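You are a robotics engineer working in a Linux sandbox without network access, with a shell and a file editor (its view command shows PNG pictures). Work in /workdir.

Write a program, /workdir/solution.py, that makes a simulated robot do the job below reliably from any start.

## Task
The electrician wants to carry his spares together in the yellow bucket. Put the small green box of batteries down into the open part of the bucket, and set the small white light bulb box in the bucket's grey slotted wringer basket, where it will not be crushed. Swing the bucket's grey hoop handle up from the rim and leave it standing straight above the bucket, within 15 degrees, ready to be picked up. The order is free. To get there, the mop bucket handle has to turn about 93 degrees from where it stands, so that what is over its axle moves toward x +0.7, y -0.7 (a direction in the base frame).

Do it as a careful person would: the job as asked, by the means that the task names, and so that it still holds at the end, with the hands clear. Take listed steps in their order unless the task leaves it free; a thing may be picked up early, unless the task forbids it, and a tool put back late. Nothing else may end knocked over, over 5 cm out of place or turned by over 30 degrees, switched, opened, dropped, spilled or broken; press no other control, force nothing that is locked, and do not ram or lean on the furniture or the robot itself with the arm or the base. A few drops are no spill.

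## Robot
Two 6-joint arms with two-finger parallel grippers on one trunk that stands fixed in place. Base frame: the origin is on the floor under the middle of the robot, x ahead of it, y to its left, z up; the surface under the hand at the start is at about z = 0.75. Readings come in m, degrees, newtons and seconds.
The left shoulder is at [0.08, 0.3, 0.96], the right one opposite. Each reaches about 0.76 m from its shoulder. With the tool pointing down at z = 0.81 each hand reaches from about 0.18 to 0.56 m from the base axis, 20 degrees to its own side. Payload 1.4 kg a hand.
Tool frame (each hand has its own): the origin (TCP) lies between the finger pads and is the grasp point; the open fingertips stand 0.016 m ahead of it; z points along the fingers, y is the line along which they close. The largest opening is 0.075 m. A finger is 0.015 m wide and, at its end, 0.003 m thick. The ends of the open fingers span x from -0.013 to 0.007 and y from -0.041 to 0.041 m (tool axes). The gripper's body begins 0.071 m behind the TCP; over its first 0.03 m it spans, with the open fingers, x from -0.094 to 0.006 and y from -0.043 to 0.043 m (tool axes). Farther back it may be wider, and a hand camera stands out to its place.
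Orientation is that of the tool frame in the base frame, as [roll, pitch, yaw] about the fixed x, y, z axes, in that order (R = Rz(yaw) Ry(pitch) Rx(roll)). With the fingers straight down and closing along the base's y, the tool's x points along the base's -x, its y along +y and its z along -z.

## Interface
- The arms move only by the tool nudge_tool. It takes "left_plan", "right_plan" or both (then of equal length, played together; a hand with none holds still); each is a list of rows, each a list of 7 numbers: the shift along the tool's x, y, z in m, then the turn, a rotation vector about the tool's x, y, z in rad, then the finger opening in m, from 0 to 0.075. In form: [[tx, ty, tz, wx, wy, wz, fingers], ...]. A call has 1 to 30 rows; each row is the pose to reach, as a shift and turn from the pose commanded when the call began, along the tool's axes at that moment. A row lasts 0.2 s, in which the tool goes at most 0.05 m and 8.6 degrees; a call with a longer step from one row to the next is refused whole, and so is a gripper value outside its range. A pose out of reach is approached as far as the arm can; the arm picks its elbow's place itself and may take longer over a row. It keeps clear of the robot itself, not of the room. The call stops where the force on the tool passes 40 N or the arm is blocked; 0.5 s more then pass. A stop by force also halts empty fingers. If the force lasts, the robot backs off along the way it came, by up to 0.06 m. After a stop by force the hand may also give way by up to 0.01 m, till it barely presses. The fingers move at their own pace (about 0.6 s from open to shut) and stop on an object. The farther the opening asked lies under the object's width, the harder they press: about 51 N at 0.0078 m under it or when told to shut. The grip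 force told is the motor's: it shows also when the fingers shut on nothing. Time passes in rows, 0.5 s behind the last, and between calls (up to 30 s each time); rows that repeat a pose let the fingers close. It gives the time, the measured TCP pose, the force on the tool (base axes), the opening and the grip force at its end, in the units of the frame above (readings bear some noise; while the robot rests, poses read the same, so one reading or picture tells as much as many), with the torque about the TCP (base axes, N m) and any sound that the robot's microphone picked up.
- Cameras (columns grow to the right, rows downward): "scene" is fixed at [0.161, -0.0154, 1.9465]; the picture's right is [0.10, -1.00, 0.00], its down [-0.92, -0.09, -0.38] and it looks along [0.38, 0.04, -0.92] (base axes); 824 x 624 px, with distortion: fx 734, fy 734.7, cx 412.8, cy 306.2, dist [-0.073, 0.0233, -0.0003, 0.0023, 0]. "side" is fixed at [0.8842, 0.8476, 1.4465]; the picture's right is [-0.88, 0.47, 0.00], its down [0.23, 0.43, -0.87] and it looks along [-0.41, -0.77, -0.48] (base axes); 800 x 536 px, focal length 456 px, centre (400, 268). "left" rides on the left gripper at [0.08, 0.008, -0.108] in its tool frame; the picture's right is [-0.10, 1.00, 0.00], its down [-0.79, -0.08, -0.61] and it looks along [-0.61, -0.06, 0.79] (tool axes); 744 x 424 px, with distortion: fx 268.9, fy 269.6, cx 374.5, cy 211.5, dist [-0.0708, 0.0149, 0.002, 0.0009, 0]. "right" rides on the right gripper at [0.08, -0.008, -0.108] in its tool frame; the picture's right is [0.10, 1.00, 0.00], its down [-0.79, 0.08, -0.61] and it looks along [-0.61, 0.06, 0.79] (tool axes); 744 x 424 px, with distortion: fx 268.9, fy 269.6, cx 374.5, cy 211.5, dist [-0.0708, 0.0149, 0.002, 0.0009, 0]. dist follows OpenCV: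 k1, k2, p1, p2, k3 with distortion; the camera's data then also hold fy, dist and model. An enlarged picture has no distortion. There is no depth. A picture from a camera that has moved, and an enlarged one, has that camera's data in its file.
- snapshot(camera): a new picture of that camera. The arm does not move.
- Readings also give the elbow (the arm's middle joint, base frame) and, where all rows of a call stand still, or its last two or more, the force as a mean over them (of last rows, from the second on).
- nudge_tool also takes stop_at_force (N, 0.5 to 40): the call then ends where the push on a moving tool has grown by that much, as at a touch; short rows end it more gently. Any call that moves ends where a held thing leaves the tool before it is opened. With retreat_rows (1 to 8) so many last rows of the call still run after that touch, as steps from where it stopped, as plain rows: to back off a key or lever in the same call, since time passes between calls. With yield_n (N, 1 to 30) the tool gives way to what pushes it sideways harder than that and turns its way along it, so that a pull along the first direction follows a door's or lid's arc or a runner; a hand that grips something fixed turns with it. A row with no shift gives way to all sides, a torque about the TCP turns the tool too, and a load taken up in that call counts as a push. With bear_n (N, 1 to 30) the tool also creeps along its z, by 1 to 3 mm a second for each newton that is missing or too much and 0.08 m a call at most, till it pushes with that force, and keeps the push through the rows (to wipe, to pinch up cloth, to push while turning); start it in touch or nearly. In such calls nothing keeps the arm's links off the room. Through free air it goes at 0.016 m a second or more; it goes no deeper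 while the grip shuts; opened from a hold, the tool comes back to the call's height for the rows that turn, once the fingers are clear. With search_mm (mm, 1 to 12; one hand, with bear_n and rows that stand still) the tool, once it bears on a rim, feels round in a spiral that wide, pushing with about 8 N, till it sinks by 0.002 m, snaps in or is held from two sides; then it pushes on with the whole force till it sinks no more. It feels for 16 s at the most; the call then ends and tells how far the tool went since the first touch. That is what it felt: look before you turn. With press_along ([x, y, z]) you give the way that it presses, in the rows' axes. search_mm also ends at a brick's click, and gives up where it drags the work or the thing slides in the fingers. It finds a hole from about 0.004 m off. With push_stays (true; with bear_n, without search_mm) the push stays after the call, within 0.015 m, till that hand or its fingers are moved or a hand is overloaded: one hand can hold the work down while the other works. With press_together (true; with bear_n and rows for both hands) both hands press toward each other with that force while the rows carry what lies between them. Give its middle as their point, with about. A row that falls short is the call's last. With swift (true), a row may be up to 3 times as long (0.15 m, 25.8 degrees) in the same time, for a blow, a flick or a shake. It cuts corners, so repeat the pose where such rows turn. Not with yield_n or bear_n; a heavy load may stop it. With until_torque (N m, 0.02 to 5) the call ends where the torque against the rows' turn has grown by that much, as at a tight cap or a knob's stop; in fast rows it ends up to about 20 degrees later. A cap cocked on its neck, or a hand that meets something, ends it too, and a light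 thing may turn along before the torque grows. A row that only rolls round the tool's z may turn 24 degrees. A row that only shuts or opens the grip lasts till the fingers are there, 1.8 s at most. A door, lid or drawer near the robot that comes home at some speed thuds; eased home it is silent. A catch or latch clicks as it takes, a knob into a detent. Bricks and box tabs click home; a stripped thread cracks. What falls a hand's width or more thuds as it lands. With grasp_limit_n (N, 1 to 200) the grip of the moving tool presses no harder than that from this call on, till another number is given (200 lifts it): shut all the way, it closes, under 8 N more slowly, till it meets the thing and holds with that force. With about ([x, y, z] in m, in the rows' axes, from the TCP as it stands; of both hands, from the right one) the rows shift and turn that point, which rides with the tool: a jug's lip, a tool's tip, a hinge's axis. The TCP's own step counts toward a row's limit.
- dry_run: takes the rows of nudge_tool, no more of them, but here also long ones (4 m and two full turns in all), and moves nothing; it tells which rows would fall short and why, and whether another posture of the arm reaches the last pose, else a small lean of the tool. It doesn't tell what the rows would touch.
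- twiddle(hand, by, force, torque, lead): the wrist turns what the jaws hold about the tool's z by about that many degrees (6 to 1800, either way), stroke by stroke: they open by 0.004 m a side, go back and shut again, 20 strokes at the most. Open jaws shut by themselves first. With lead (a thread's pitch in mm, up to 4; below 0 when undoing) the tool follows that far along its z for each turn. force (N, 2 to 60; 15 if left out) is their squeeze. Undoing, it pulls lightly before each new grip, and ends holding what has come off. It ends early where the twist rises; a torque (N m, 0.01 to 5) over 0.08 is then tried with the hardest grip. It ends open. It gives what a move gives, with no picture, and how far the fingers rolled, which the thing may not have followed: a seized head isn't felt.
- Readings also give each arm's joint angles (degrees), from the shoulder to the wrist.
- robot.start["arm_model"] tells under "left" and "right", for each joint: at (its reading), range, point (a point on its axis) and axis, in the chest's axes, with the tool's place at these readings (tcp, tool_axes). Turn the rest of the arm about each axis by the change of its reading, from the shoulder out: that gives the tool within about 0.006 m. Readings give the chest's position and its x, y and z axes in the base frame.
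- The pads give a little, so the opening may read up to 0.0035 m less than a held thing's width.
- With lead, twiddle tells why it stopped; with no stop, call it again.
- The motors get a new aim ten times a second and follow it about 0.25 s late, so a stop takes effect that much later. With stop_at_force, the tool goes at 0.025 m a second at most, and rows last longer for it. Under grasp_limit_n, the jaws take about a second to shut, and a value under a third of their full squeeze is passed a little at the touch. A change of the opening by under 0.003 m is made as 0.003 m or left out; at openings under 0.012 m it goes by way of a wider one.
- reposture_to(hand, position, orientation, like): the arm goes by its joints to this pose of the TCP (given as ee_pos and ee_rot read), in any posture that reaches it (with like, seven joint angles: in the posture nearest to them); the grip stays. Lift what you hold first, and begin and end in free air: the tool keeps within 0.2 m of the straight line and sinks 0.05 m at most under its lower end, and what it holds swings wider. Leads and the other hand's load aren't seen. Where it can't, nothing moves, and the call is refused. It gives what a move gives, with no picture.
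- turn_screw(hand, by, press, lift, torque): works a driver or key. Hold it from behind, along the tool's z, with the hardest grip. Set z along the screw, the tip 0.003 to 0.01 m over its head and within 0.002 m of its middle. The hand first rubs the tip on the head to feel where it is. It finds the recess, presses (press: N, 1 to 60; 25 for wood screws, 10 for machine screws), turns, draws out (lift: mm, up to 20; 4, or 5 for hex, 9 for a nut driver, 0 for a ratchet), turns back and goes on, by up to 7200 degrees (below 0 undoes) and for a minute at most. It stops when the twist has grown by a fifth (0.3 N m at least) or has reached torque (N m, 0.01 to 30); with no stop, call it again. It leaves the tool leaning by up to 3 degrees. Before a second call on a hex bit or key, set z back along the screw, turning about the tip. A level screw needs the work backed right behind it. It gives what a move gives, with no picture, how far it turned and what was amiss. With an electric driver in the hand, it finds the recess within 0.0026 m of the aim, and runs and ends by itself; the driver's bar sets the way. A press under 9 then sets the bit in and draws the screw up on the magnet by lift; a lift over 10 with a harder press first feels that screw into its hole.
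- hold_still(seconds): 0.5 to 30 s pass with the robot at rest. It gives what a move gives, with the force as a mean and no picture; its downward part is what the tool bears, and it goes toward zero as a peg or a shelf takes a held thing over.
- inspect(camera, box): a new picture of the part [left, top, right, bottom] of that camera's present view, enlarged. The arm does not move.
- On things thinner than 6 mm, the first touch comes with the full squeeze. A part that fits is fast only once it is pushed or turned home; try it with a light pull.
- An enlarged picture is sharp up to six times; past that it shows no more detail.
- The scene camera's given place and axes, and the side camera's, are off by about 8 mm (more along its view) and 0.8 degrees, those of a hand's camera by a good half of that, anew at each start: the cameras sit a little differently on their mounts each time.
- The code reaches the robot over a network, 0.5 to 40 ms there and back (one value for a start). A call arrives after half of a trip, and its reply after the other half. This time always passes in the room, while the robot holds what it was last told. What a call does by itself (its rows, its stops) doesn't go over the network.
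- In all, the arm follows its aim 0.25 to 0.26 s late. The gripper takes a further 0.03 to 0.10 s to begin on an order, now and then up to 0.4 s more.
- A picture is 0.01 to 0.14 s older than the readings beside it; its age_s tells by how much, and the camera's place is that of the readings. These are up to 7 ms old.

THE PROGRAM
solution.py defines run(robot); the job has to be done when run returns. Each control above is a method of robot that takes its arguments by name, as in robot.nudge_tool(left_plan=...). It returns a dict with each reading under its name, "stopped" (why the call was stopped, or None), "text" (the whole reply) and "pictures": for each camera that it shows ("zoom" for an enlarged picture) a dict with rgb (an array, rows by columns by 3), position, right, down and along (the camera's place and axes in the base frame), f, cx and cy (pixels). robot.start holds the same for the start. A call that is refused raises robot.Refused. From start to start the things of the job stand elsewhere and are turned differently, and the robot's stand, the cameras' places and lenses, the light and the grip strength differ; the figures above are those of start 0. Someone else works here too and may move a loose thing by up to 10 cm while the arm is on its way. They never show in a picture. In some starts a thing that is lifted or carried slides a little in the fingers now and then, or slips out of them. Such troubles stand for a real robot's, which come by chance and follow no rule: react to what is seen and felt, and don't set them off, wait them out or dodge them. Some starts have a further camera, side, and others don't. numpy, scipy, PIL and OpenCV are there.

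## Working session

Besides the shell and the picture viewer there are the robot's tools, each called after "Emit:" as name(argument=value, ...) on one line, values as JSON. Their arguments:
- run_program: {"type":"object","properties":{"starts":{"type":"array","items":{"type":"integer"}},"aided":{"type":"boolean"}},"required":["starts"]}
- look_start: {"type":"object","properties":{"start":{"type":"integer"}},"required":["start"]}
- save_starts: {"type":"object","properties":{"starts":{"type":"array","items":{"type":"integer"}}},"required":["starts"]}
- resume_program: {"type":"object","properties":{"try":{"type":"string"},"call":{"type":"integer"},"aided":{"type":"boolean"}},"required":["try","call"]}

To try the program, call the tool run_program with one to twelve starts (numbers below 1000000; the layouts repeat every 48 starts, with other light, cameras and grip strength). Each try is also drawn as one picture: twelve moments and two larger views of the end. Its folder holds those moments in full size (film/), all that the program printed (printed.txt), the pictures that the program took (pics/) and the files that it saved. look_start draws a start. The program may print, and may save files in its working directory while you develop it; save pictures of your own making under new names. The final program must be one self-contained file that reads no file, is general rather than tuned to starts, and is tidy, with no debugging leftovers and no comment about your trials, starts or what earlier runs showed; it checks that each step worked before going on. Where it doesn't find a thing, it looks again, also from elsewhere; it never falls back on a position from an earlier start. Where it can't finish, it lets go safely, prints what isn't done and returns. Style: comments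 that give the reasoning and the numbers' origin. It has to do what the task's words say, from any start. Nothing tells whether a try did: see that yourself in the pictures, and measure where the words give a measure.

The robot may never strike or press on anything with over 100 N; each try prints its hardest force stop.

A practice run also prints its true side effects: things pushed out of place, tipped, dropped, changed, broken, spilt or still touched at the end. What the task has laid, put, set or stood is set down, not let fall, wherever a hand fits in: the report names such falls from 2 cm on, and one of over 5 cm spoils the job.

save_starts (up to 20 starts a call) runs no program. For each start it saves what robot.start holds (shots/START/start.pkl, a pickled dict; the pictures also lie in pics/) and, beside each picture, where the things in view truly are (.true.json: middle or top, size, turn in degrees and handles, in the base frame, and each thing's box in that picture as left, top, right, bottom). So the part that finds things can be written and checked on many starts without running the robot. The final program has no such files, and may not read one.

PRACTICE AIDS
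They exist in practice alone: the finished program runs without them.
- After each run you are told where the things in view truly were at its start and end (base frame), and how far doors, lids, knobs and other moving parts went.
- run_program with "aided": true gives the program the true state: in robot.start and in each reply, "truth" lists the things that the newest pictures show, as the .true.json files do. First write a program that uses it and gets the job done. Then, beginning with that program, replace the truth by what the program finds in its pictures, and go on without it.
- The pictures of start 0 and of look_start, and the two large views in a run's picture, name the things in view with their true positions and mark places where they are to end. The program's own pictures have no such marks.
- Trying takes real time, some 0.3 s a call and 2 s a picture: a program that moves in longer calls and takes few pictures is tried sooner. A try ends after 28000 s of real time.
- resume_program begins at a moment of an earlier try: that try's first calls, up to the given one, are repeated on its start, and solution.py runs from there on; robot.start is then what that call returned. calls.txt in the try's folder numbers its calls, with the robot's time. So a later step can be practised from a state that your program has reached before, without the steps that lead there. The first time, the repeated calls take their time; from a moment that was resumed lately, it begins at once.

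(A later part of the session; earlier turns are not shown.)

```bash
cd /workdir; sed -n '/^ 165.1/,/^ 203/p' runs/019_start116/trace.txt | cut -c1-210; echo; sed -n '/^ 177.0/,/^ 190/p' runs/019_start124/trace.txt | cut -c1-210; echo;  sed -n '/^ 160.1/,/^ 171/p' runs/019_start132/trace.txt | cut -c1-210
```

```text
 165.1 #85      follow l err [ 0.2  0.1 -0.2] 0.2deg sag [-2. -2. -9.] q [ -5.  53.  80. -11.  91.   1.] F [2.0, -0.2, 1.2] w 0.0750 f [0.  0.  0.3]
 165.1 #86      close_up [0.7752 0.3642 0.7797] yaw 8.0 up [0.01 0.01 1.  ] like 0.81 believed [0.7756 0.3641 0.778 ] like 0.48 true ([0.773, 0.367, 0.78], 5.0, 0)
 166.7 #87      follow l err [-0.4 -0.5 -0.5] 0.3deg sag [ 4. -1. 14.] q [ -4.  52.  80. -10.  93.   2.] F [-0.1, 0.4, -2.8] w 0.0750 f [0.  0.  0.3]
 166.7 #87      lift R 0.718 askew 3 tool [0.7475 0.3603 0.7837] az 8 tilt 58
 169.7 #88       follow l err [-0.1 -0.3 -0.8] 0.3deg sag [-1.  2. -7.] q [-4. 73. 51. -2. 93.  2.] F [-10.8, -1.4, 1.8] w 0.0750 f [0.  0.  0.4]
 172.8 #89       grip (20, np.float64(0.032), np.float64(0.045)) True w 0.0400
 175.6 #90       follow l err [ 1.1 -2.  -2.5] 0.3deg sag [10.  1. 34.] q [-4. 65. 55.  2. 93.  1.] F [7.9, 1.3, -3.6] w 0.0399 f [0.  0.  3.7]
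 175.6 #90     handle load [-0.0125  0.      0.0253] yaw 180.0 up [ 0.84 -0.   -0.54]
 175.6 #90    lower 
 177.7 #91        !! stopped in row 6 (left hand): the held thing left the tool; the commanded pose is now the measured one
 177.7 #91   PRINT Trouble with putting the battery box in the bucket: the left hand lost its hold.
 177.7 #91   find_bucket 
 181.4 #92    follow l err [-2.7  1.5  0.9] 0.2deg sag [-1. -2. -2.] q [-26. -10.  90.  50.  89.  -0.] F [3.3, 2.0, 2.7] w 0.0000 f [ 0.   0.  -0.1]
 182.1 #94    measure_bucket True 0.85 [  0.5695   0.0249 113.1796] true ([0.571, 0.028], 113.0, 0, 93.0) L [-0.1  0.1  0.   0.6 -1.6 -3.1] R [-0.2  0.1 -0.2  2.   0.4 -1.5]
 182.1 #94   HOOP seen 84.0 true 93.0
 182.1 #94   stow_battery 
 182.1 #94    pick 
 185.2 #95     open 0.075
 189.3 #96     follow l err [-1.7 -1.4 -2.9] 0.5deg sag [ -3.  -1. -10.] q [-5. 51. 63. 22. 90.  0.] F [-11.4, 0.4, -0.1] w 0.0749 f [0.  0.  0.2]
 189.3 #97     close_up [0.7487 0.2945 0.7702] yaw 3.1 up [0.03 1.   0.02] like 0.67 believed [0.7756 0.3641 0.778 ] like 0.03 true ([0.748, 0.298, 0.773], 3.0, 87)
 189.3 #97     handle battery box
 192.7 #98      follow l err [-1.3  1.4 -0.6] 0.4deg sag [ 3. -3.  9.] q [ 1. 49. 86. -9. 91.  1.] F [7.3, 0.0, -2.1] w 0.0749 f [0.  0.  0.2]
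 192.7 #99      close_up [0.7492 0.2931 0.7742] yaw 3.1 up [0.05 1.   0.04] like 0.69 believed [0.7487 0.2945 0.7702] like 0.40 true ([0.748, 0.298, 0.773], 3.0, 87)
 194.5 #100     follow l err [0.4 0.2 0.3] 0.3deg sag [ 1. -1.  8.] q [  1.  48.  88. -12.  91.   0.] F [6.1, -0.5, -2.6] w 0.0749 f [0.  0.  0.2]
 194.5 #100     lift R 0.689 askew 4 tool [0.7212 0.2918 0.7762] az 0 tilt 56
 197.2 #101      follow l err [-0.1  1.  -0.4] 0.1deg sag [-1.  0. -7.] q [ 1. 67. 65. -8. 91.  1.] F [-6.5, -0.7, 1.3] w 0.0749 f [0.  0.  0.3]
 198.9 #102      grip (20, np.float64(0.052), np.float64(0.065)) True w 0.0612
 201.7 #103         !! stopped in row 9 (left hand): the held thing left the tool; the commanded pose is now the measured one
 201.7 #103  PRINT Trouble with putting the battery box in the bucket: the left hand lost its hold.
 201.7 #103  find_bucket 
 206.0 #104   follow l err [0.4 0.4 0.6] 0.5deg sag [-4. -1. -2.] q [-25. -10.  90.  50.  90.  -0.] F [2.8, -0.5, 3.2] w 0.0000 f [ 0.  0. -0.]
 206.7 #106   measure_bucket True 0.86 [  0.5695   0.0249 113.1445] true ([0.571, 0.028], 113.0, 0, 93.0) L [-0.1  0.1  0.   0.6 -1.6 -3.1] R [-0.2  0.2 -0.2  2.   0.4 -1.5]
 206.7 #106  HOOP seen 85.5 true 93.0
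 206.7 #106  stow_battery 
 206.7 #106   pick 
 209.9 #107    open 0.075
 214.0 #108    follow l err [ 0.5 -1.  -2.4] 0.4deg sag [-2. -0. -8.] q [ 1. 44. 77. 14. 90.  0.] F [-7.1, -0.8, 2.2] w 0.0750 f [0.  0.  0.2]
 214.0 #109    close_up [0.7359 0.2897 0.7709] yaw 6.2 up [0.04 1.   0.03] like 0.69 believed [0.7487 0.2945 0.7702] like 0.21 true ([0.734, 0.292, 0.773], 6.0, 87)
 214.0 #109    handle battery box
 216.0 #110     follow l err [ 1.  -0.4 -0.2] 0.2deg sag [-3. -1. -9.] q [  3.  47.  90. -10.  95.   4.] F [1.0, 0.8, 1.6] w 0.0750 f [0.  0.  0.2]
 216.0 #111     close_up [0.7467 0.3425 0.769 ] yaw 13.0 up [ 0.    1.   -0.01] like 0.67 believed [0.7359 0.2897 0.7709] like 0.06 true ([0.745, 0.343, 0.77], 6.0, 90)
 216.0 #111    handle load 
 216.0 #111    open 0.075
 219.2 #112    follow l err [-1.3 -0.2 -2.3] 0.3deg sag [ 3.  2. 12.] q [ 1. 41. 82. 12. 90. -0.] F [-2.4, -0.4, -3.0] w 0.0750 f [0.  0.  0.2]
 219.2 #113    close_up [0.7484 0.3424 0.7692] yaw 6.2 up [ 0.  1. -0.] like 0.74 believed [0.7359 0.2897 0.7709] like 0.06 true ([0.745, 0.343, 0.77], 6.0, 90)
 219.2 #113    handle battery box
 222.3 #114     follow l err [-0.5  0.7  0.7] 0.2deg sag [ -2.   2. -10.] q [-3. 49. 85. -8. 93.  2.] F [0.4, -0.2, 1.7] w 0.0750 f [0.  0.  0.1]
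 222.3 #115     close_up [0.7475 0.3424 0.7688] yaw 6.4 up [ 0.    1.   -0.01] like 0.76 believed [0.7484 0.3424 0.7692] like 0.67 true ([0.745, 0.343, 0.77], 6.0, 90)
 224.1 #116     follow l err [ 0.1  0.2 -0.3] 0.2deg sag [-3.  1. -8.] q [-3. 49. 86. -9. 90.  0.] F [-0.7, -0.3, 1.9] w 0.0750 f [0.  0.  0.1]
 224.1 #116     lift R 0.689 askew 3 tool [0.7197 0.3395 0.7708] az 3 tilt 54
 226.8 #117      follow l err [ 0.   0.4 -1.9] 0.1deg sag [-2.  1. -6.] q [-3. 69. 61. -4. 90. -0.] F [-10.9, -1.1, 3.1] w 0.0750 f [0.  0.  0.3]
 228.6 #118      grip (20, np.float64(0.052), np.float64(0.065)) True w 0.0602
 231.8 #119         !! stopped in row 9 (left hand): the held thing left the tool; the commanded pose is now the measured one
 231.8 #119  PRINT Trouble with putting the battery box in the bucket: the left hand lost its hold.
 231.8 #119  find_bucket 
 236.2 #120   follow l err [-3.1  1.2 -2.8] 0.7deg sag [-1. -1.  2.] q [-25. -11.  91.  50.  90.   0.] F [4.6, 1.8, 3.7] w 0.0000 f [0.  0.  0.2]
 237.0 #122   measure_bucket True 0.86 [  0.5699   0.0249 113.1456] true ([0.571, 0.028], 113.0, 0, 93.0) L [-0.2  0.1 -0.   0.6 -1.6 -3.1] R [-0.2  0.2 -0.2  2.   0.4 -1.5]
 237.0 #122  HOOP seen 90.0 true 93.0
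 237.0 #122  stow_battery 
 237.0 #122   pick 
 240.4 #123    open 0.075
 244.4 #124    follow l err [-1.7 -2.7 -3.2] 0.6deg sag [-0. -1. -7.] q [-3. 44. 77. 14. 90. -0.] F [-10.4, -0.6, -0.5] w 0.0747 f [0.  0.  0.2]
 244.4 #125    close_up [0.7398 0.341  0.7667] yaw -2.4 up [-0.    1.   -0.01] like 0.79 believed [0.7484 0.3424 0.7692] like 0.23 true ([0.738, 0.345, 0.77], -3.0, 90)
 244.4 #125    handle battery box
 246.6 #126     follow l err [-0.7  0.5 -0.9] 0.3deg sag [-2.  1. -8.] q [ -5.  47.  91. -14.  86.  -3.] F [3.5, -0.2, 1.6] w 0.0747 f [0.  0.  0.3]
 246.6 #127     close_up [0.74   0.3436 0.7689] yaw -1.7 up [ 0.    1.   -0.01] like 0.72 believed [0.7398 0.341  0.7667] like 0.32 true ([0.738, 0.345, 0.77], -3.0, 90)
 248.3 #128     follow l err [ 0.8 -1.1  0.4] 0.4deg sag [-0. -0. -6.] q [ -5.  48.  88. -10.  87.  -2.] F [-5.1, -0.8, 0.7] w 0.0747 f [0.  0.  0.3]
 248.3 #128     lift R 0.681 askew -5 tool [0.712  0.3442 0.7709] az 1 tilt 54
 250.9 #129      follow l err [ 0.4 -0.9 -0.7] 0.1deg sag [-1. -1. -7.] q [-4. 67. 65. -6. 88. -2.] F [-8.9, 0.0, 2.4] w 0.0747 f [0.  0.  0.3]
 252.6 #130      grip (20, np.float64(0.052), np.float64(0.065)) True w 0.0614
 256.0 #131         !! stopped in row 9 (left hand): the held thing left the tool; the commanded pose is now the measured one
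 256.0 #131  PRINT Trouble with putting the battery box in the bucket: the left hand lost its hold.
 256.0 #131  find_bucket 
 260.4 #132   follow l err [-1.4  1.3  0.6] 0.4deg sag [-3. -1. -2.] q [-25. -10.  90.  50.  90.  -0.] F [0.4, -0.1, -1.0] w 0.0000 f [ 0.  0. -0.]
 261.2 #134   measure_bucket True 0.85 [  0.5701   0.025  113.1299] true ([0.571, 0.028], 113.0, 0, 93.0) L [-0.2  0.1 -0.   0.6 -1.6 -3.1] R [-0.2  0.2 -0.2  2.   0.4 -1.5]
 261.2 #134  HOOP seen 90.0 true 93.0
 261.2 #134  stow_battery 
 261.2 #134   pick 
 264.2 #135    open 0.075
 268.2 #136    follow l err [-1.  -2.7 -0.1] 0.6deg sag [ -1.  -1. -10.] q [-3. 42. 81. 12. 90. -0.] F [-0.4, 0.9, 3.5] w 0.0750 f [0. 0. 0.]
 268.2 #137    close_up [0.7357 0.3455 0.7673] yaw 0.5 up [ 0.    1.   -0.01] like 0.77 believed [0.7398 0.341  0.7667] like 0.38 true ([0.733, 0.349, 0.77], 0.0, 90)
 268.2 #137    handle battery box
 270.2 #138     follow l err [1.2 0.3 0.3] 0.5deg sag [ -4.   1. -10.] q [ -4.  46.  91. -13.  89.  -1.] F [0.3, 0.1, 1.6] w 0.0750 f [ 0.  0. -0.]
 270.2 #139     close_up [0.7353 0.3481 0.7688] yaw 1.3 up [ 0.    1.   -0.01] like 0.77 believed [0.7357 0.3455 0.7673] like 0.39 true ([0.733, 0.349, 0.77], 0.0, 90)
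 271.9 #140     follow l err [ 0.1  0.3 -1.4] 0.4deg sag [-1.  1. -6.] q [ -5.  47.  89. -10.  87.  -2.] F [-5.3, -1.4, 1.0] w 0.0750 f [0.  0.  0.1]
 271.9 #140     lift R 0.677 askew -3 tool [0.7073 0.3474 0.7708] az 1 tilt 54
 274.4 #141      follow l err [-0.4  0.3 -1.6] 0.2deg sag [-1. -2. -7.] q [-5. 66. 67. -6. 87. -2.] F [-6.4, -0.4, 0.8] w 0.0750 f [0.  0.  0.2]
 276.4 #142      grip (20, np.float64(0.052), np.float64(0.065)) True w 0.0603
 278.7 #143      follow l err [ 1.4  0.9 -3.5] 0.4deg sag [10.  2. 31.] q [-5. 58. 69. -0. 87. -2.] F [11.2, 0.8, -5.0] w 0.0603 f [0.  0.  3.7]
 278.7 #143    handle load [-0.0162  0.      0.0231] yaw -180.0 up [ 0.81 -0.59  0.  ]
 278.7 #143   lower 
 283.6 #144    follow l err [-1.7 -2.8  4.5] 0.7deg sag [ 1. -2. 18.] q [14. 33. 31. 74. 82. 39.] F [11.1, -1.9, 6.0] w 0.0599 f [0.  0.  3.4]
 283.6 #145    in_hand step [-0.  0.  0.  0.  0.  0.] like 0.30 true ([0.552, 0.14, 1.132], 1.0, 61)
 283.6 #145    measure_bucket True 0.90 [  0.567    0.0248 113.2214] true ([0.571, 0.028], 113.0, 0, 93.0) L [-0.2  0.  -0.   0.8 -1.5 -3.2] R [-0.2  0.2 -0.2  2.   0.4 -1.5]
 283.6 #145    descent clearance 0.0021 end [0.0501 0.0364 0.8029] yaw -63.8 up [-0.94  0.35  0.05]
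 288.1 #146    follow l err [-1.1 -0.2 -4.6] 1.0deg sag [ 3. -5.  6.] q [14. 37. 36. 80. 82. 39.] F [7.8, -1.8, 3.8] w 0.0599 f [0.  0.  3.7]
 288.1 #147    in_hand step [-0.  0.  0.  0.  0.  0.] like 0.27 true ([0.531, 0.139, 1.061], 3.0, 67)
 288.1 #147    measure_bucket True 0.82 [  0.5691   0.0242 112.9367] true ([0.571, 0.028], 113.0, 0, 93.0) L [-0.1  0.  -0.   0.5 -1.5 -3.2] R [-0.2  0.2 -0.2  2.   0.4 -1.5]
 290.6 #148    follow l err [ 3.4 -0.6  0.9] 0.6deg sag [ 3. -4.  5.] q [16. 45. 32. 80. 81. 43.] F [-7.6, 1.9, -6.8] w 0.0599 f [0.  0.  3.7]
 290.6 #149    in_hand step [-0.  0.  0.  0.  0.  0.] like 0.28 true ([0.543, 0.121, 1.017], 4.0, 69)
 290.6 #149    measure_bucket True 0.72 [  0.5697   0.0242 113.0185] true ([0.571, 0.028], 113.0, 0, 93.0) L [-0.1 -0.  -0.   0.4 -1.4 -3.2] R [-0.3  0.2 -0.2  2.   0.4 -1.5]
 293.6 #150    follow l err [ 0.  -0.3  0.6] 0.2deg sag [ 0. -6.  4.] q [18. 51. 30. 84. 76. 46.] F [1.8, 0.3, -0.3] w 0.0599 f [0.  0.  3.6]
 296.1 #151    follow l err [ 3.4  2.4 -2.1] 0.7deg sag [ 0. -5.  7.] q [16. 59. 33. 80. 64. 39.] F [3.9, -0.2, -0.9] w 0.0599 f [0.  0.  3.8]
 300.6 #152    follow l err [-2.2 -0.4 -2.2] 0.7deg sag [-1. -3.  3.] q [18. 66. 33. 84. 64. 72.] F [2.5, -0.8, -0.8] w 0.0599 f [0.  0.  3.9]
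 302.9 #153    follow l err [ 2.6 -1.9  1.1] 0.8deg sag [ 0. -3.  2.] q [19. 72. 30. 79. 74. 76.] F [-9.8, 3.3, -2.4] w 0.0599 f [0.  0.  3.9]
 304.6 #154    follow l err [ 2.9 -0.9  2.3] 0.9deg sag [-1. -0.  3.] q [19. 71. 32. 77. 74. 76.] F [12.1, -3.1, 0.0] w 0.0599 f [0. 0. 0.]
 305.5 #155    open 0.067
 309.2 #156    follow l err [ 1.1 -0.9  1.8] 0.7deg sag [3. 1. 8.] q [17. 62. 32. 82. 63. 48.] F [-10.9, 2.8, -1.8] w 0.0670 f [0. 0. 0.]
 309.2 #157    close_up [0.5227 0.0679 0.7952] yaw -35.2 up [-1.  0.  0.] like 0.66 believed [0.5258 0.0668 0.8055] like 0.33 true ([0.525, 0.07, 0.794], 20.0, 90)
 313.0 #158    follow l err [-13.   14.7 -36. ] 8.5deg sag [ 14. -12.  41.] q [15. 46. 37. 83. 84. 42.] F [6.2, -1.8, -5.2] w 0.0667 f [0. 0. 0.]
 315.8 #159    follow l err [1.  5.  6.6] 1.5deg sag [-0. -2.  2.] q [14. 34. 31. 76. 83. 38.] F [-2.8, 0.7, -2.6] w 0.0670 f [0. 0. 0.]
 315.8 #159 attempt putting the battery box in the bucket True cpu 49
 315.8 #159 attempt turning the bucket back
 315.8 #159  swing_back 
 315.8 #159   swing [  0.5697   0.0242 113.0185] -> [ 0.5969  0.0078 44.1659]
 317.0 #160    open 0.055
 319.7 #161    follow l err [-0.3 -0.6  0.6] 0.4deg sag [-1.  0.  3.] q [ 39.  17.  74.  69. 150.  68.] F [3.6, -3.3, 2.3] w 0.0549 f [ 0.  0. -0.]
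 319.7 #162    measure_bucket False 0.28 [  0.5697   0.0242 113.0185] true ([0.575, 0.09], 118.0, 0, 93.0) L [-0.1 -0.  -0.   0.4 -1.4 -3.2] R [-0.3  0.2 -0.2  2.   0.4 -1.5]
 319.7 #162  PRINT Trouble with turning the bucket back: the bucket is not where it was.
 319.7 #162  find_bucket 
 324.6 #163   follow l err [-1.3 -0.6 -0.1] 0.3deg sag [0. 1. 1.] q [-25. -10.  90.  50.  90.  -0.] F [-0.2, -2.5, -2.6] w 0.0549 f [ 0.  0. -0.]
 324.6 #164   measure_bucket True 0.90 [  0.5734   0.0872 118.0371] true ([0.575, 0.09], 118.0, 0, 93.0) L [-0.1 -0.  -0.   0.4 -1.4 -3.2] R [-0.3  0.2 -0.2  2.   0.4 -1.5]
 324.6 #164  HOOP seen 90.0 true 93.0
 324.6 #164  swing_back 
 324.6 #164   swing [  0.5734   0.0872 118.0371] -> [ 0.5969  0.0078 44.1659]
 324.6 #164    open 0.055
 329.6 #165    follow l err [ 0.   1.  -3.7] 0.3deg sag [ 1. -1. -3.] q [ 33.  11.  83.  66. 150.  67.] F [1.0, -3.5, 3.0] w 0.0549 f [0.  0.  0.3]
 329.6 #166    measure_bucket True 0.84 [  0.576    0.0896 117.9558] true ([0.575, 0.09], 118.0, 0, 93.0) L [-0.1 -0.   0.2  0.3 -1.5 -3.2] R [-0.3  0.2 -0.2  2.   0.4 -1.5]
 331.7 #167    follow l err [0.2 1.4 0.4] 0.3deg sag [-1.  0.  2.] q [ 30.  11.  87.  58. 149.  62.] F [3.5, -6.1, 3.2] w 0.0549 f [0.  0.  0.2]
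 333.8 #168    follow l err [0.3 0.2 0.7] 0.3deg sag [ 1.  1. -7.] q [ 27.  11.  98.  43. 148.  57.] F [-0.9, -0.7, 2.1] w 0.0549 f [0.  0.  0.2]
 335.0 #169    grip (200, 0.007, 0.022) True w 0.0108
 335.0 #169    drag [0.1769 0.0304 1.0182] yaw 108.0 up [-0.88  0.   -0.47]
 338.5 #170     follow l err [ 2.6 13.4  0.6] 5.3deg sag [  1. -14.  -1.] q [ 18.  12. 101.  10. 125.  23.] F [-4.9, 2.5, -1.3] w 0.0108 f [0.  0.  0.2]
 338.5 #171     measure_bucket True 0.88 [  0.6088   0.0627 101.546 ] true ([0.61, 0.066], 101.0, 0, 93.0) L [-0.1 -0.   0.2  0.3 -1.5 -3.2] R [-0.3  0.1 -0.2  2.   0.4 -1.5]
 343.3 #172     follow l err [ 4.  10.7  0.3] 4.8deg sag [ -2. -10.  -5.] q [12. 21. 91.  5. 97.  6.] F [-4.8, 0.7, 1.1] w 0.0108 f [0.  0.  0.2]
 343.3 #173     measure_bucket True 0.88 [ 0.5902  0.0196 74.7794] true ([0.59, 0.024], 74.0, 0, 93.0) L [-0.1 -0.   0.2  0.3 -1.5 -3.2] R [-0.3  0.1 -0.2  2.   0.4 -1.5]
 347.4 #174     follow l err [ 2.9 10.2  0.7] 4.3deg sag [-1. -9. -7.] q [ 8. 39. 64. 17. 74. -7.] F [-7.7, 2.5, -0.7] w 0.0107 f [0.  0.  0.2]
 347.4 #175     measure_bucket True 0.85 [ 0.5862  0.0141 52.8234] true ([0.585, 0.019], 52.0, 0, 93.0) L [-0.  -0.   0.1  0.3 -1.5 -3.2] R [-0.3  0.1 -0.2  2.   0.4 -1.5]
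 350.9 #176     follow l err [0.5 7.3 0.6] 4.4deg sag [ -1. -11.  -8.] q [  8.  54.  36.  31.  66. -11.] F [-9.2, 1.5, 1.0] w 0.0105 f [0.  0.  0.2]
 350.9 #177     measure_bucket True 0.87 [ 0.5928  0.0081 43.9368] true ([0.591, 0.013], 43.0, 0, 93.0) L [-0.  -0.   0.1  0.3 -1.5 -3.2] R [-0.3  0.1 -0.2  2.   0.4 -1.5]
< truncated lines 141-276 >
....4 -0.5  0.9] 0.1deg sag [ 1.  1. -7.] q [ 36.  15.  91.  43. 143.  53.] F [0.0, -1.8, 2.1] w 0.0566 f [0.  0.  0.2]
 347.6 #183    grip (200, 0.007, 0.022) True w 0.0133
 347.6 #183    drag [0.1784 0.0253 1.0182] yaw 105.0 up [-0.86  0.   -0.52]
 350.9 #184     follow l err [ 5.  -1.4  1.1] 3.9deg sag [-1.  1. -1.] q [ 23.  15.  96.  14. 117.  21.] F [-4.7, 1.0, -1.4] w 0.0107 f [0.  0.  0.2]
 350.9 #185     measure_bucket True 0.77 [ 0.5658 -0.0152 88.977 ] true ([0.562, -0.007], 89.0, 0, 93.0) L [ 0.7 -0.3  0.1 -1.3 -0.2  3.7] R [-1.5  0.2 -0.1  2.3  0.2  1.9]
 354.9 #186     follow l err [1.4 2.5 0.9] 4.0deg sag [ 1. -2. -4.] q [16. 22. 87. 11. 94.  6.] F [-3.9, -0.1, 0.2] w 0.0107 f [0.  0.  0.2]
 354.9 #187     measure_bucket True 0.78 [ 0.5533 -0.0155 68.8344] true ([0.549, -0.008], 69.0, 0, 93.0) L [ 0.7 -0.3  0.1 -1.3 -0.2  3.7] R [-1.5  0.2 -0.1  2.3  0.2  1.9]
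 358.6 #188     follow l err [2.4 4.5 1.6] 4.0deg sag [-1. -3. -7.] q [14. 39. 61. 21. 78. -5.] F [-3.9, 0.0, 0.5] w 0.0107 f [0.  0.  0.2]
 358.6 #189     measure_bucket True 0.79 [ 0.5612 -0.0268 52.0775] true ([0.559, -0.017], 52.0, 0, 93.0) L [ 0.7 -0.3  0.1 -1.3 -0.2  3.7] R [-1.5  0.2 -0.1  2.3  0.2  1.9]
 361.8 #190     follow l err [3.3 7.9 2. ] 4.3deg sag [-2. -7. -8.] q [ 13.  52.  38.  33.  70. -10.] F [10.2, -2.4, 3.7] w 0.0107 f [0.  0.  0.2]
 361.8 #191     measure_bucket True 0.82 [ 0.5648 -0.0259 43.4292] true ([0.562, -0.016], 44.0, 0, 93.0) L [ 0.7 -0.3  0.1 -1.3 -0.2  3.7] R [-1.5  0.2 -0.1  2.3  0.2  1.9]
 363.9 #192    relax l err [ 0.5  0.5 -0.2] 0.9deg sag [-1. -0.  0.] q [13. 52. 38. 33. 70. -9.] F [4.4, -1.4, 1.7] w 0.0107 f [0.  0.  0.2]
 365.0 #193    open 0.055
 366.7 #194    follow l err [ 4.6 -0.9 -3.3] 0.1deg sag [-4.  2. -1.] q [ 12.  56.  18.  49.  69. -10.] F [3.4, -0.5, 1.2] w 0.0548 f [0. 0. 0.]
 366.7 #195    measure_bucket True 0.82 [ 0.5647 -0.0251 43.1988] true ([0.562, -0.016], 44.0, 0, 93.0) L [ 0.7 -0.3  0.1 -1.3 -0.2  3.7] R [-1.5  0.2 -0.1  2.3  0.2  1.9]
 366.7 #195 attempt turning the bucket back True cpu 63
 366.7 #195 attempt raising the hoop
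 366.7 #195  raise_hoop 
 366.7 #195   push_hoop 
 366.7 #195    lift_hoop 
 368.4 #196     open 0.040
 373.7 #197     follow l err [-0.4 -1.2 -2.5] 0.3deg sag [-1.  0. -1.] q [  3.  12. 153. -71.  46.  88.] F [0.6, 0.7, 3.9] w 0.0400 f [0.  0.  0.2]
 373.7 #198     measure_bucket True 0.90 [ 0.5691 -0.028  43.5212] true ([0.562, -0.016], 44.0, 0, 93.0) L [ 0.7 -0.4  0.2 -1.7 -0.4  3.5] R [-1.5  0.2 -0.1  2.3  0.2  1.9]
 376.0 #199     follow l err [ 1.2 -1.3  0.8] 0.2deg sag [ 1. -0. -2.] q [  9.  17. 144. -69.  52.  88.] F [-2.0, 1.4, 2.0] w 0.0400 f [0.  0.  0.1]
 376.0 #200     measure_bucket True 0.84 [ 0.5684 -0.0283 43.6534] true ([0.562, -0.016], 44.0, 0, 93.0) L [ 0.7 -0.3  0.2 -1.6 -0.4  3.5] R [-1.5  0.2 -0.1  2.3  0.2  1.9]
 378.3 #201     follow l err [ 0.1 -0.2  0.3] 0.3deg sag [ 2. -1. -3.] q [ 11.  19. 141. -68.  54.  88.] F [-2.0, 1.3, 1.0] w 0.0400 f [0.  0.  0.1]
 381.2 #202     grip (15, 0.003, 0.02) True w 0.0078
 385.0 #203     follow l err [ 0.2 -0.1 -3.1] 0.1deg sag [ 1. -1.  9.] q [ 11.   7. 135. -40.  56.  83.] F [0.3, -0.3, -3.8] w 0.0078 f [0.  0.  0.1]
 389.9 #204     follow l err [-1.9  0.8 -4.2] 0.7deg sag [ 3. -2.  1.] q [ 15.   6. 102.  17.  63.  73.] F [-7.6, 2.2, -4.6] w 0.0078 f [0.  0.  0.1]
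 390.8 #205     open 0.025
 398.1 #207    follow l err [ 0.1  0.2 -2.4] 0.4deg sag [ 1. -2. -4.] q [23. 36. 43. 43. 70. 78.] F [-6.7, 2.8, -3.9] w 0.0248 f [0. 0. 0.]
 399.0 #208    open 0.050
 401.9 #209    follow l err [ 1.   0.  -0.1] 0.2deg sag [-3.  2.  4.] q [19. 17. 73. 33. 67. 76.] F [9.0, -3.3, 5.5] w 0.0500 f [0. 0. 0.]
 401.9 #209   find_bucket 
 405.2 #210    follow l err [ 0.3 -0.8  1.1] 0.3deg sag [-5.  2. -2.] q [-25. -10.  90.  50.  90.   0.] F [2.9, 0.0, 2.4] w 0.0500 f [ 0.   0.  -0.1]
 405.2 #211    measure_bucket True 0.83 [ 0.5641 -0.0228 43.5473] true ([0.562, -0.016], 44.0, 0, 0.2) L [ 0.7 -0.3  0.2 -1.6 -0.4  3.5] R [-1.5  0.2 -0.1  2.3  0.2  1.9]
 405.2 #211   HOOP seen -1.5 true 0.2
 405.2 #211 attempt raising the hoop True cpu 66
 405.2 #211 attempt taking the hands away
 405.2 #211 attempt taking the hands away True cpu 66
 405.2 #211 PRINT real time 1766 s, cpu 66 s

 160.1 #80      follow l err [-0.5  0.5 -1.4] 0.4deg sag [ -3.  -2. -11.] q [ -1.  58.  69.  -3. 106.  10.] F [-0.5, 0.9, 1.9] w 0.0749 f [ 0.  0. -0.]
 160.1 #81      close_up [0.7879 0.3793 0.7818] yaw 21.6 up [0.01 0.01 1.  ] like 0.79 believed [0.7874 0.3836 0.7798] like 0.31 true ([0.786, 0.372, 0.78], -158.0, 0)
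 161.8 #82      follow l err [-0.4 -1.1 -1.3] 0.4deg sag [ 2. -2. 10.] q [ -1.  56.  74.  -9. 105.   9.] F [6.8, 0.7, -2.2] w 0.0749 f [0.  0.  0.1]
 161.8 #82      lift R 0.732 askew 15 tool [0.7619 0.3692 0.7858] az 19 tilt 60
 165.1 #83       follow l err [-0.4 -0.8 -2.8] 0.4deg sag [-2.  3. -7.] q [ -3.  79.  39.   2. 103.   8.] F [-17.6, -0.9, 3.1] w 0.0749 f [0.  0.  0.3]
 167.9 #84       grip (20, np.float64(0.032), np.float64(0.045)) True w 0.0407
 170.1 #85          !! stopped in row 8 (left hand): the held thing left the tool; the commanded pose is now the measured one
 170.1 #85   PRINT Trouble with putting the battery box in the bucket: the left hand lost its hold.
 170.1 #85   find_bucket 
 174.4 #86    follow l err [ 1.7 -3.7 -0.5] 0.6deg sag [-5.  3. -1.] q [-24. -10.  89.  51.  90.   0.] F [1.9, -0.1, 0.4] w 0.0000 f [0. 0. 0.]
 175.1 #88    measure_bucket True 0.79 [  0.5499  -0.0079 108.8132] true ([0.541, -0.007], 108.0, 0, 93.0) L [-0.6  0.2 -0.4  0.9  0.2  1.1] R [ 0.6 -0.6 -0.2 -1.8  0.6 -1.9]
 175.1 #88   HOOP seen 81.0 true 93.0
 175.1 #88   stow_battery 
 175.1 #88    pick 
 178.2 #89     open 0.075
 182.1 #90     follow l err [-1.2 -3.4  2. ] 0.6deg sag [  1.  -0. -10.] q [-6. 54. 56. 25. 90. -0.] F [0.6, -0.7, 2.0] w 0.0745 f [ 0.   0.  -0.1]
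 182.1 #91     close_up [0.7826 0.3771 0.7795] yaw 18.3 up [0.01 0.   1.  ] like 0.75 believed [0.7874 0.3836 0.7798] like 0.30 true ([0.78, 0.368, 0.78], -163.0, 0)
 182.1 #91     handle battery box
 184.3 #92      follow l err [-0.7 -0.2 -1.2] 0.4deg sag [ -3.  -2. -11.] q [ -2.  55.  75.  -7. 101.   7.] F [1.9, 0.9, 1.9] w 0.0745 f [ 0.   0.  -0.1]
 184.3 #93      close_up [0.7818 0.3749 0.7819] yaw 17.5 up [0.02 0.   1.  ] like 0.79 believed [0.7826 0.3771 0.7795] like 0.39 true ([0.78, 0.368, 0.78], -163.0, 0)
 186.0 #94      follow l err [-0.9  0.4 -1.2] 0.4deg sag [2. 1. 9.] q [ -2.  54.  78. -11. 100.   6.] F [6.6, 0.2, -1.8] w 0.0745 f [0. 0. 0.]
 186.0 #94      lift R 0.726 askew 12 tool [0.7551 0.3667 0.7859] az 14 tilt 60
 189.0 #95       follow l err [-0.7 -0.5 -2.7] 0.5deg sag [-2.  2. -7.] q [-4. 76. 47. -2. 99.  6.] F [-10.3, -1.5, 2.6] w 0.0745 f [0.  0.  0.2]
 191.5 #96       grip (20, np.float64(0.032), np.float64(0.045)) True w 0.0403
 193.9 #97       follow l err [ 0.  -1.3 -4.1] 0.4deg sag [11.  0. 37.] q [-4. 67. 52.  1. 99.  5.] F [14.3, 1.2, -5.0] w 0.0403 f [0.  0.  3.8]
 193.9 #97     handle load [-0.013   0.      0.0242] yaw 180.0 up [ 0.86 -0.   -0.51]
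 193.9 #97    lower 
 199.2 #98     follow l err [ 1.3 -1.5  2.9] 0.9deg sag [-3. -3. 20.] q [17. 33. 32. 73. 82. 38.] F [6.6, -1.1, 3.3] w 0.0399 f [0.  0.  3.6]
 199.2 #99     in_hand step [0. 0. 0. 0. 0. 0.] like 0.51 true ([0.535, 0.1, 1.126], 171.0, 43)
 199.2 #99     measure_bucket True 0.76 [  0.542   -0.0054 109.418 ] true ([0.541, -0.007], 108.0, 0, 93.0) L [-0.6  0.3 -0.4  1.   0.1  1. ] R [ 0.6 -0.6 -0.2 -1.8  0.6 -1.8]
 199.2 #99     descent clearance 0.0074 end [0.0531 0.0423 0.8025] yaw -55.2 up [-0.96 -0.02  0.28]
 203.8 #100    follow l err [-1.4 -0.5 -5.2] 0.9deg sag [ 3. -5.  8.] q [18. 35. 40. 76. 82. 39.] F [-0.1, 1.4, -1.4] w 0.0399 f [0.  0.  3.9]
 205.8 #101    follow l err [ 1.4 -0.6  0.6] 0.3deg sag [ 4. -2.  7.] q [18. 35. 38. 76. 83. 39.] F [9.9, -2.2, 5.2] w 0.0399 f [0.  0.  3.9]
 205.8 #102    in_hand step [0. 0. 0. 0. 0. 0.] like 0.51 true ([0.519, 0.098, 1.064], 170.0, 51)
 205.8 #102    measure_bucket True 0.78 [  0.5432  -0.006  109.3104] true ([0.541, -0.007], 108.0, 0, 93.0) L [-0.7  0.2 -0.5  1.1 -0.2  1. ] R [ 0.6 -0.6 -0.2 -1.8  0.7 -1.8]
 208.4 #103    follow l err [-1.2 -0.7 -3.9] 1.0deg sag [ 2. -5.  6.] q [19. 40. 40. 77. 81. 42.] F [-7.9, 2.4, -6.1] w 0.0399 f [0.  0.  4.2]
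 208.4 #104    in_hand step [0. 0. 0. 0. 0. 0.] like 0.51 true ([0.51, 0.08, 1.009], 169.0, 59)
 208.4 #104    measure_bucket True 0.64 [  0.5443  -0.0063 108.8802] true ([0.541, -0.007], 108.0, 0, 93.0) L [-0.7  0.2 -0.4  0.9 -0.5  1.1] R [ 0.6 -0.6 -0.2 -1.8  0.7 -1.8]
 211.2 #105    follow l err [ 1.5 -0.5 -2.9] 0.1deg sag [ 0. -6.  6.] q [22. 47. 40. 77. 75. 43.] F [6.6, -1.2, 1.5] w 0.0399 f [0.  0.  4.4]
 213.8 #106    follow l err [ 0.5 -1.6  0.2] 0.2deg sag [ 1. -3.  3.] q [22. 54. 42. 76. 65. 45.] F [-10.0, 3.7, -2.4] w 0.0399 f [0.  0.  4.4]
 218.3 #107    follow l err [ 0.9 -0.5 -1.2] 0.4deg sag [-1. -5.  3.] q [22. 61. 45. 76. 64. 80.] F [0.9, 0.1, -0.6] w 0.0399 f [0.  0.  4.5]
 220.9 #108    follow l err [ 1.  -1.6  2. ] 0.6deg sag [-1. -3.  3.] q [23. 65. 42. 74. 75. 80.] F [1.5, -1.3, -1.1] w 0.0399 f [0.  0.  4.3]
 222.4 #109    follow l err [ 2.1 -0.7  4.5] 0.4deg sag [ -3.   3. -14.] q [23. 66. 42. 74. 75. 80.] F [-2.5, 0.9, 3.2] w 0.0399 f [0. 0. 0.]
 224.2 #110    open 0.047
 227.6 #111    follow l err [-1.1 -0.3  6.2] 0.3deg sag [2. 1. 3.] q [21. 58. 42. 79. 63. 63.] F [-8.6, 2.2, -2.8] w 0.0467 f [0. 0. 0.]
 227.6 #112    close_up [0.4889 0.0272 0.7955] yaw -130.6 up [-1.    0.   -0.01] like 0.63 believed [0.4936 0.0393 0.8041] like 0.32 true ([0.488, 0.023, 0.794], 168.0, 90)
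 233.0 #113    follow l err [ 0.  -0.2 -1.1] 0.2deg sag [1. 3. 5.] q [19. 39. 41. 76. 81. 41.] F [5.7, -2.0, 1.2] w 0.0467 f [0. 0. 0.]
 235.3 #114    follow l err [2.2 0.3 4.2] 1.0deg sag [-1.  2.  5.] q [17. 32. 35. 73. 83. 39.] F [4.2, -2.3, 3.7] w 0.0467 f [0. 0. 0.]
 235.3 #114 attempt putting the battery box in the bucket True cpu 43
 235.3 #114 attempt turning the bucket back
 235.3 #114  swing_back 
 235.3 #114   swing [  0.5443  -0.0063 108.8802] -> [ 0.5718 -0.0202 45.7964]
 237.0 #115    open 0.055
 239.6 #116    follow l err [-0.1 -0.6 -0.2] 0.2deg sag [-1.  0.  3.] q [ 40.  13.  78.  63. 146.  61.] F [2.6, -2.6, 1.9] w 0.0547 f [0. 0. 0.]
 239.6 #117    measure_bucket True 0.85 [  0.5454  -0.0057 108.8865] true ([0.541, -0.007], 108.0, 0, 93.0) L [-0.6  0.2 -0.3  0.9 -0.4  1. ] R [ 0.6 -0.6 -0.2 -1.8  0.7 -1.8]
 241.7 #118    follow l err [-0.1 -0.6  1.6] 0.1deg sag [-0.  2.  0.] q [ 38.  13.  83.  57. 145.  58.] F [2.4, -3.8, 0.4] w 0.0547 f [ 0.   0.  -0.1]
 243.8 #119    follow l err [ 0.1 -0.4  0.1] 0.3deg sag [ 0.  1. -7.] q [ 35.  14.  93.  43. 143.  53.] F [-1.4, -0.1, 1.3] w 0.0547 f [ 0.   0.  -0.1]
 244.8 #120    grip (200, 0.007, 0.022) True w 0.0144
 244.8 #120    drag [0.1784 0.0253 1.0182] yaw 105.0 up [-0.86  0.   -0.52]
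 248.1 #121     follow l err [ 3.1  0.7 -1.2] 3.6deg sag [ 0. -1. -1.] q [ 22.  14.  97.  14. 118.  22.] F [-2.3, -1.3, -1.7] w 0.0137 f [ 0.   0.  -0.1]
 248.1 #122     measure_bucket True 0.85 [ 0.5746 -0.0066 90.28  ] true ([0.568, -0.006], 89.0, 0, 93.0) L [-0.6  0.2 -0.3  0.9 -0.4  1. ] R [ 0.6 -0.6 -0.2 -1.8  0.7 -1.8]
 252.1 #123     follow l err [ 1.9  1.  -1.4] 5.2deg sag [-1.  0. -4.] q [15. 21. 89. 11. 95.  7.] F [-3.9, 1.4, -2.6] w 0.0133 f [ 0.   0.  -0.1]
 252.1 #124     measure_bucket True 0.86 [ 0.5664 -0.0099 71.1373] true ([0.559, -0.008], 70.0, 0, 93.0) L [-0.6  0.2 -0.3  0.9 -0.4  1. ] R [ 0.6 -0.6 -0.1 -1.8  0.7 -1.8]
 256.0 #125     follow l err [-0.2  2.2 -1.4] 5.1deg sag [ 1. -1. -6.] q [11. 36. 67. 20. 77. -4.] F [-6.9, 1.4, 0.5] w 0.0133 f [ 0.   0.  -0.1]
 256.0 #126     measure_bucket True 0.84 [ 0.5666 -0.0143 53.8659] true ([0.56, -0.012], 53.0, 0, 93.0) L [-0.6  0.2 -0.3  0.9 -0.4  1. ] R [ 0.6 -0.6 -0.1 -1.8  0.7 -1.8]
 259.3 #127     follow l err [-0.6  2.9 -1. ] 5.5deg sag [ 1. -3. -7.] q [11. 48. 45. 31. 69. -8.] F [-2.7, 1.2, 0.6] w 0.0133 f [ 0.   0.  -0.1]
 259.3 #128     measure_bucket True 0.78 [ 0.5719 -0.0185 45.5536] true ([0.565, -0.017], 45.0, 0, 93.0) L [-0.6  0.2 -0.3  0.9 -0.4  1. ] R [ 0.6 -0.6 -0.1 -1.8  0.7 -1.8]
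 262.4 #130    relax l err [-0.1 -0.1 -0.4] 0.5deg sag [0. 0. 0.] q [11. 48. 45. 31. 69. -7.] F [-1.0, 0.2, 0.0] w 0.0129 f [ 0.   0.  -0.1]
 263.3 #131    open 0.055
 265.1 #132    follow l err [-0.6 -0.2  4.3] 0.3deg sag [-2.  2.  7.] q [10. 46. 34. 43. 69. -7.] F [-0.8, -0.8, -1.9] w 0.0547 f [0. 0. 0.]
 265.1 #133    measure_bucket True 0.81 [ 0.5717 -0.0172 45.6208] true ([0.565, -0.016], 45.0, 0, 93.0) L [-0.6  0.2 -0.3  0.9 -0.4  1. ] R [ 0.6 -0.6 -0.1 -1.8  0.7 -1.8]
 265.1 #133 attempt turning the bucket back True cpu 48
 265.1 #133 attempt raising the hoop
 265.1 #133  raise_hoop 
 265.1 #133   push_hoop 
 265.1 #133    lift_hoop 
 266.7 #134     open 0.040
 271.9 #135     follow l err [ 0.6 -0.  -0.3] 0.2deg sag [-2. -1. -3.] q [  3.  10. 154. -71.  49.  88.] F [0.4, 0.5, 3.8] w 0.0395 f [0. 0. 0.]
 271.9 #136     measure_bucket True 0.83 [ 0.5688 -0.0156 45.636 ] true ([0.565, -0.016], 45.0, 0, 93.0) L [-0.7  0.3 -0.3  0.5 -0.5  0.6] R [ 0.6 -0.6 -0.1 -1.8  0.7 -1.7]
 274.0 #137     follow l err [ 0.5 -0.4 -0.1] 0.1deg sag [ 2. -1. -2.] q [  8.  16. 147. -70.  54.  89.] F [-4.7, 2.3, 2.6] w 0.0395 f [0. 0. 0.]
 274.0 #138     measure_bucket True 0.72 [ 0.5684 -0.0157 45.7455] true ([0.565, -0.016], 45.0, 0, 93.0) L [-0.7  0.3 -0.3  0.5 -0.5  0.5] R [ 0.6 -0.6 -0.1 -1.8  0.7 -1.7]
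 276.3 #139     follow l err [-0.8  0.4 -0.6] 0.3deg sag [ 3. -2. -2.] q [ 10.  18. 144. -70.  56.  89.] F [-3.0, 1.5, 0.7] w 0.0395 f [0.  0.  0.1]
 279.3 #140     grip (15, 0.003, 0.02) True w 0.0080
 283.0 #141     follow l err [ 0.3 -0.6 -2.9] 0.5deg sag [ 0. -0.  8.] q [ 11.   5. 137. -40.  58.  83.] F [1.7, 0.0, -3.8] w 0.0080 f [0.  0.  0.1]
 288.0 #142     follow l err [-0.3  1.  -6.5] 0.7deg sag [ 2. -2.  4.] q [ 15.   4. 105.  16.  65.  74.] F [-4.1, 2.2, -1.5] w 0.0080 f [0.  0.  0.1]
 289.3 #143     open 0.025
 295.9 #144    follow l err [ 0.6  0.1 -3.3] 0.4deg sag [ 1. -2. -3.] q [22. 33. 48. 41. 71. 78.] F [-7.4, 4.4, -5.4] w 0.0247 f [0. 0. 0.]
 297.2 #145    open 0.050
 300.0 #146    follow l err [ 0.7 -1.  -1.5] 0.1deg sag [-2.  3.  6.] q [18. 15. 77. 31. 68. 76.] F [4.7, -2.5, 3.7] w 0.0498 f [0.  0.  0.1]
 300.0 #146   find_bucket 
 303.3 #147    follow l err [ 1.5  2.5 -0.1] 0.2deg sag [-6. -1. -1.] q [-25. -10.  90.  50.  90.  -0.] F [2.4, -0.2, 1.9] w 0.0498 f [0.  0.  0.1]
 303.3 #148    measure_bucket True 0.84 [ 0.5681 -0.0142 45.5473] true ([0.565, -0.016], 45.0, 0, 1.0) L [-0.7  0.3 -0.3  0.5 -0.5  0.5] R [ 0.6 -0.6 -0.1 -1.8  0.7 -1.7]
 303.3 #148   HOOP seen -1.5 true 1.0
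 303.3 #148 attempt raising the hoop True cpu 52
 303.3 #148 attempt taking the hands away
 303.3 #148 attempt taking the hands away True cpu 52
 303.3 #148 PRINT Done: both boxes are in the bucket and its hoop stands upright.
 303.3 #148 PRINT real time 1497 s, cpu 52 s
```

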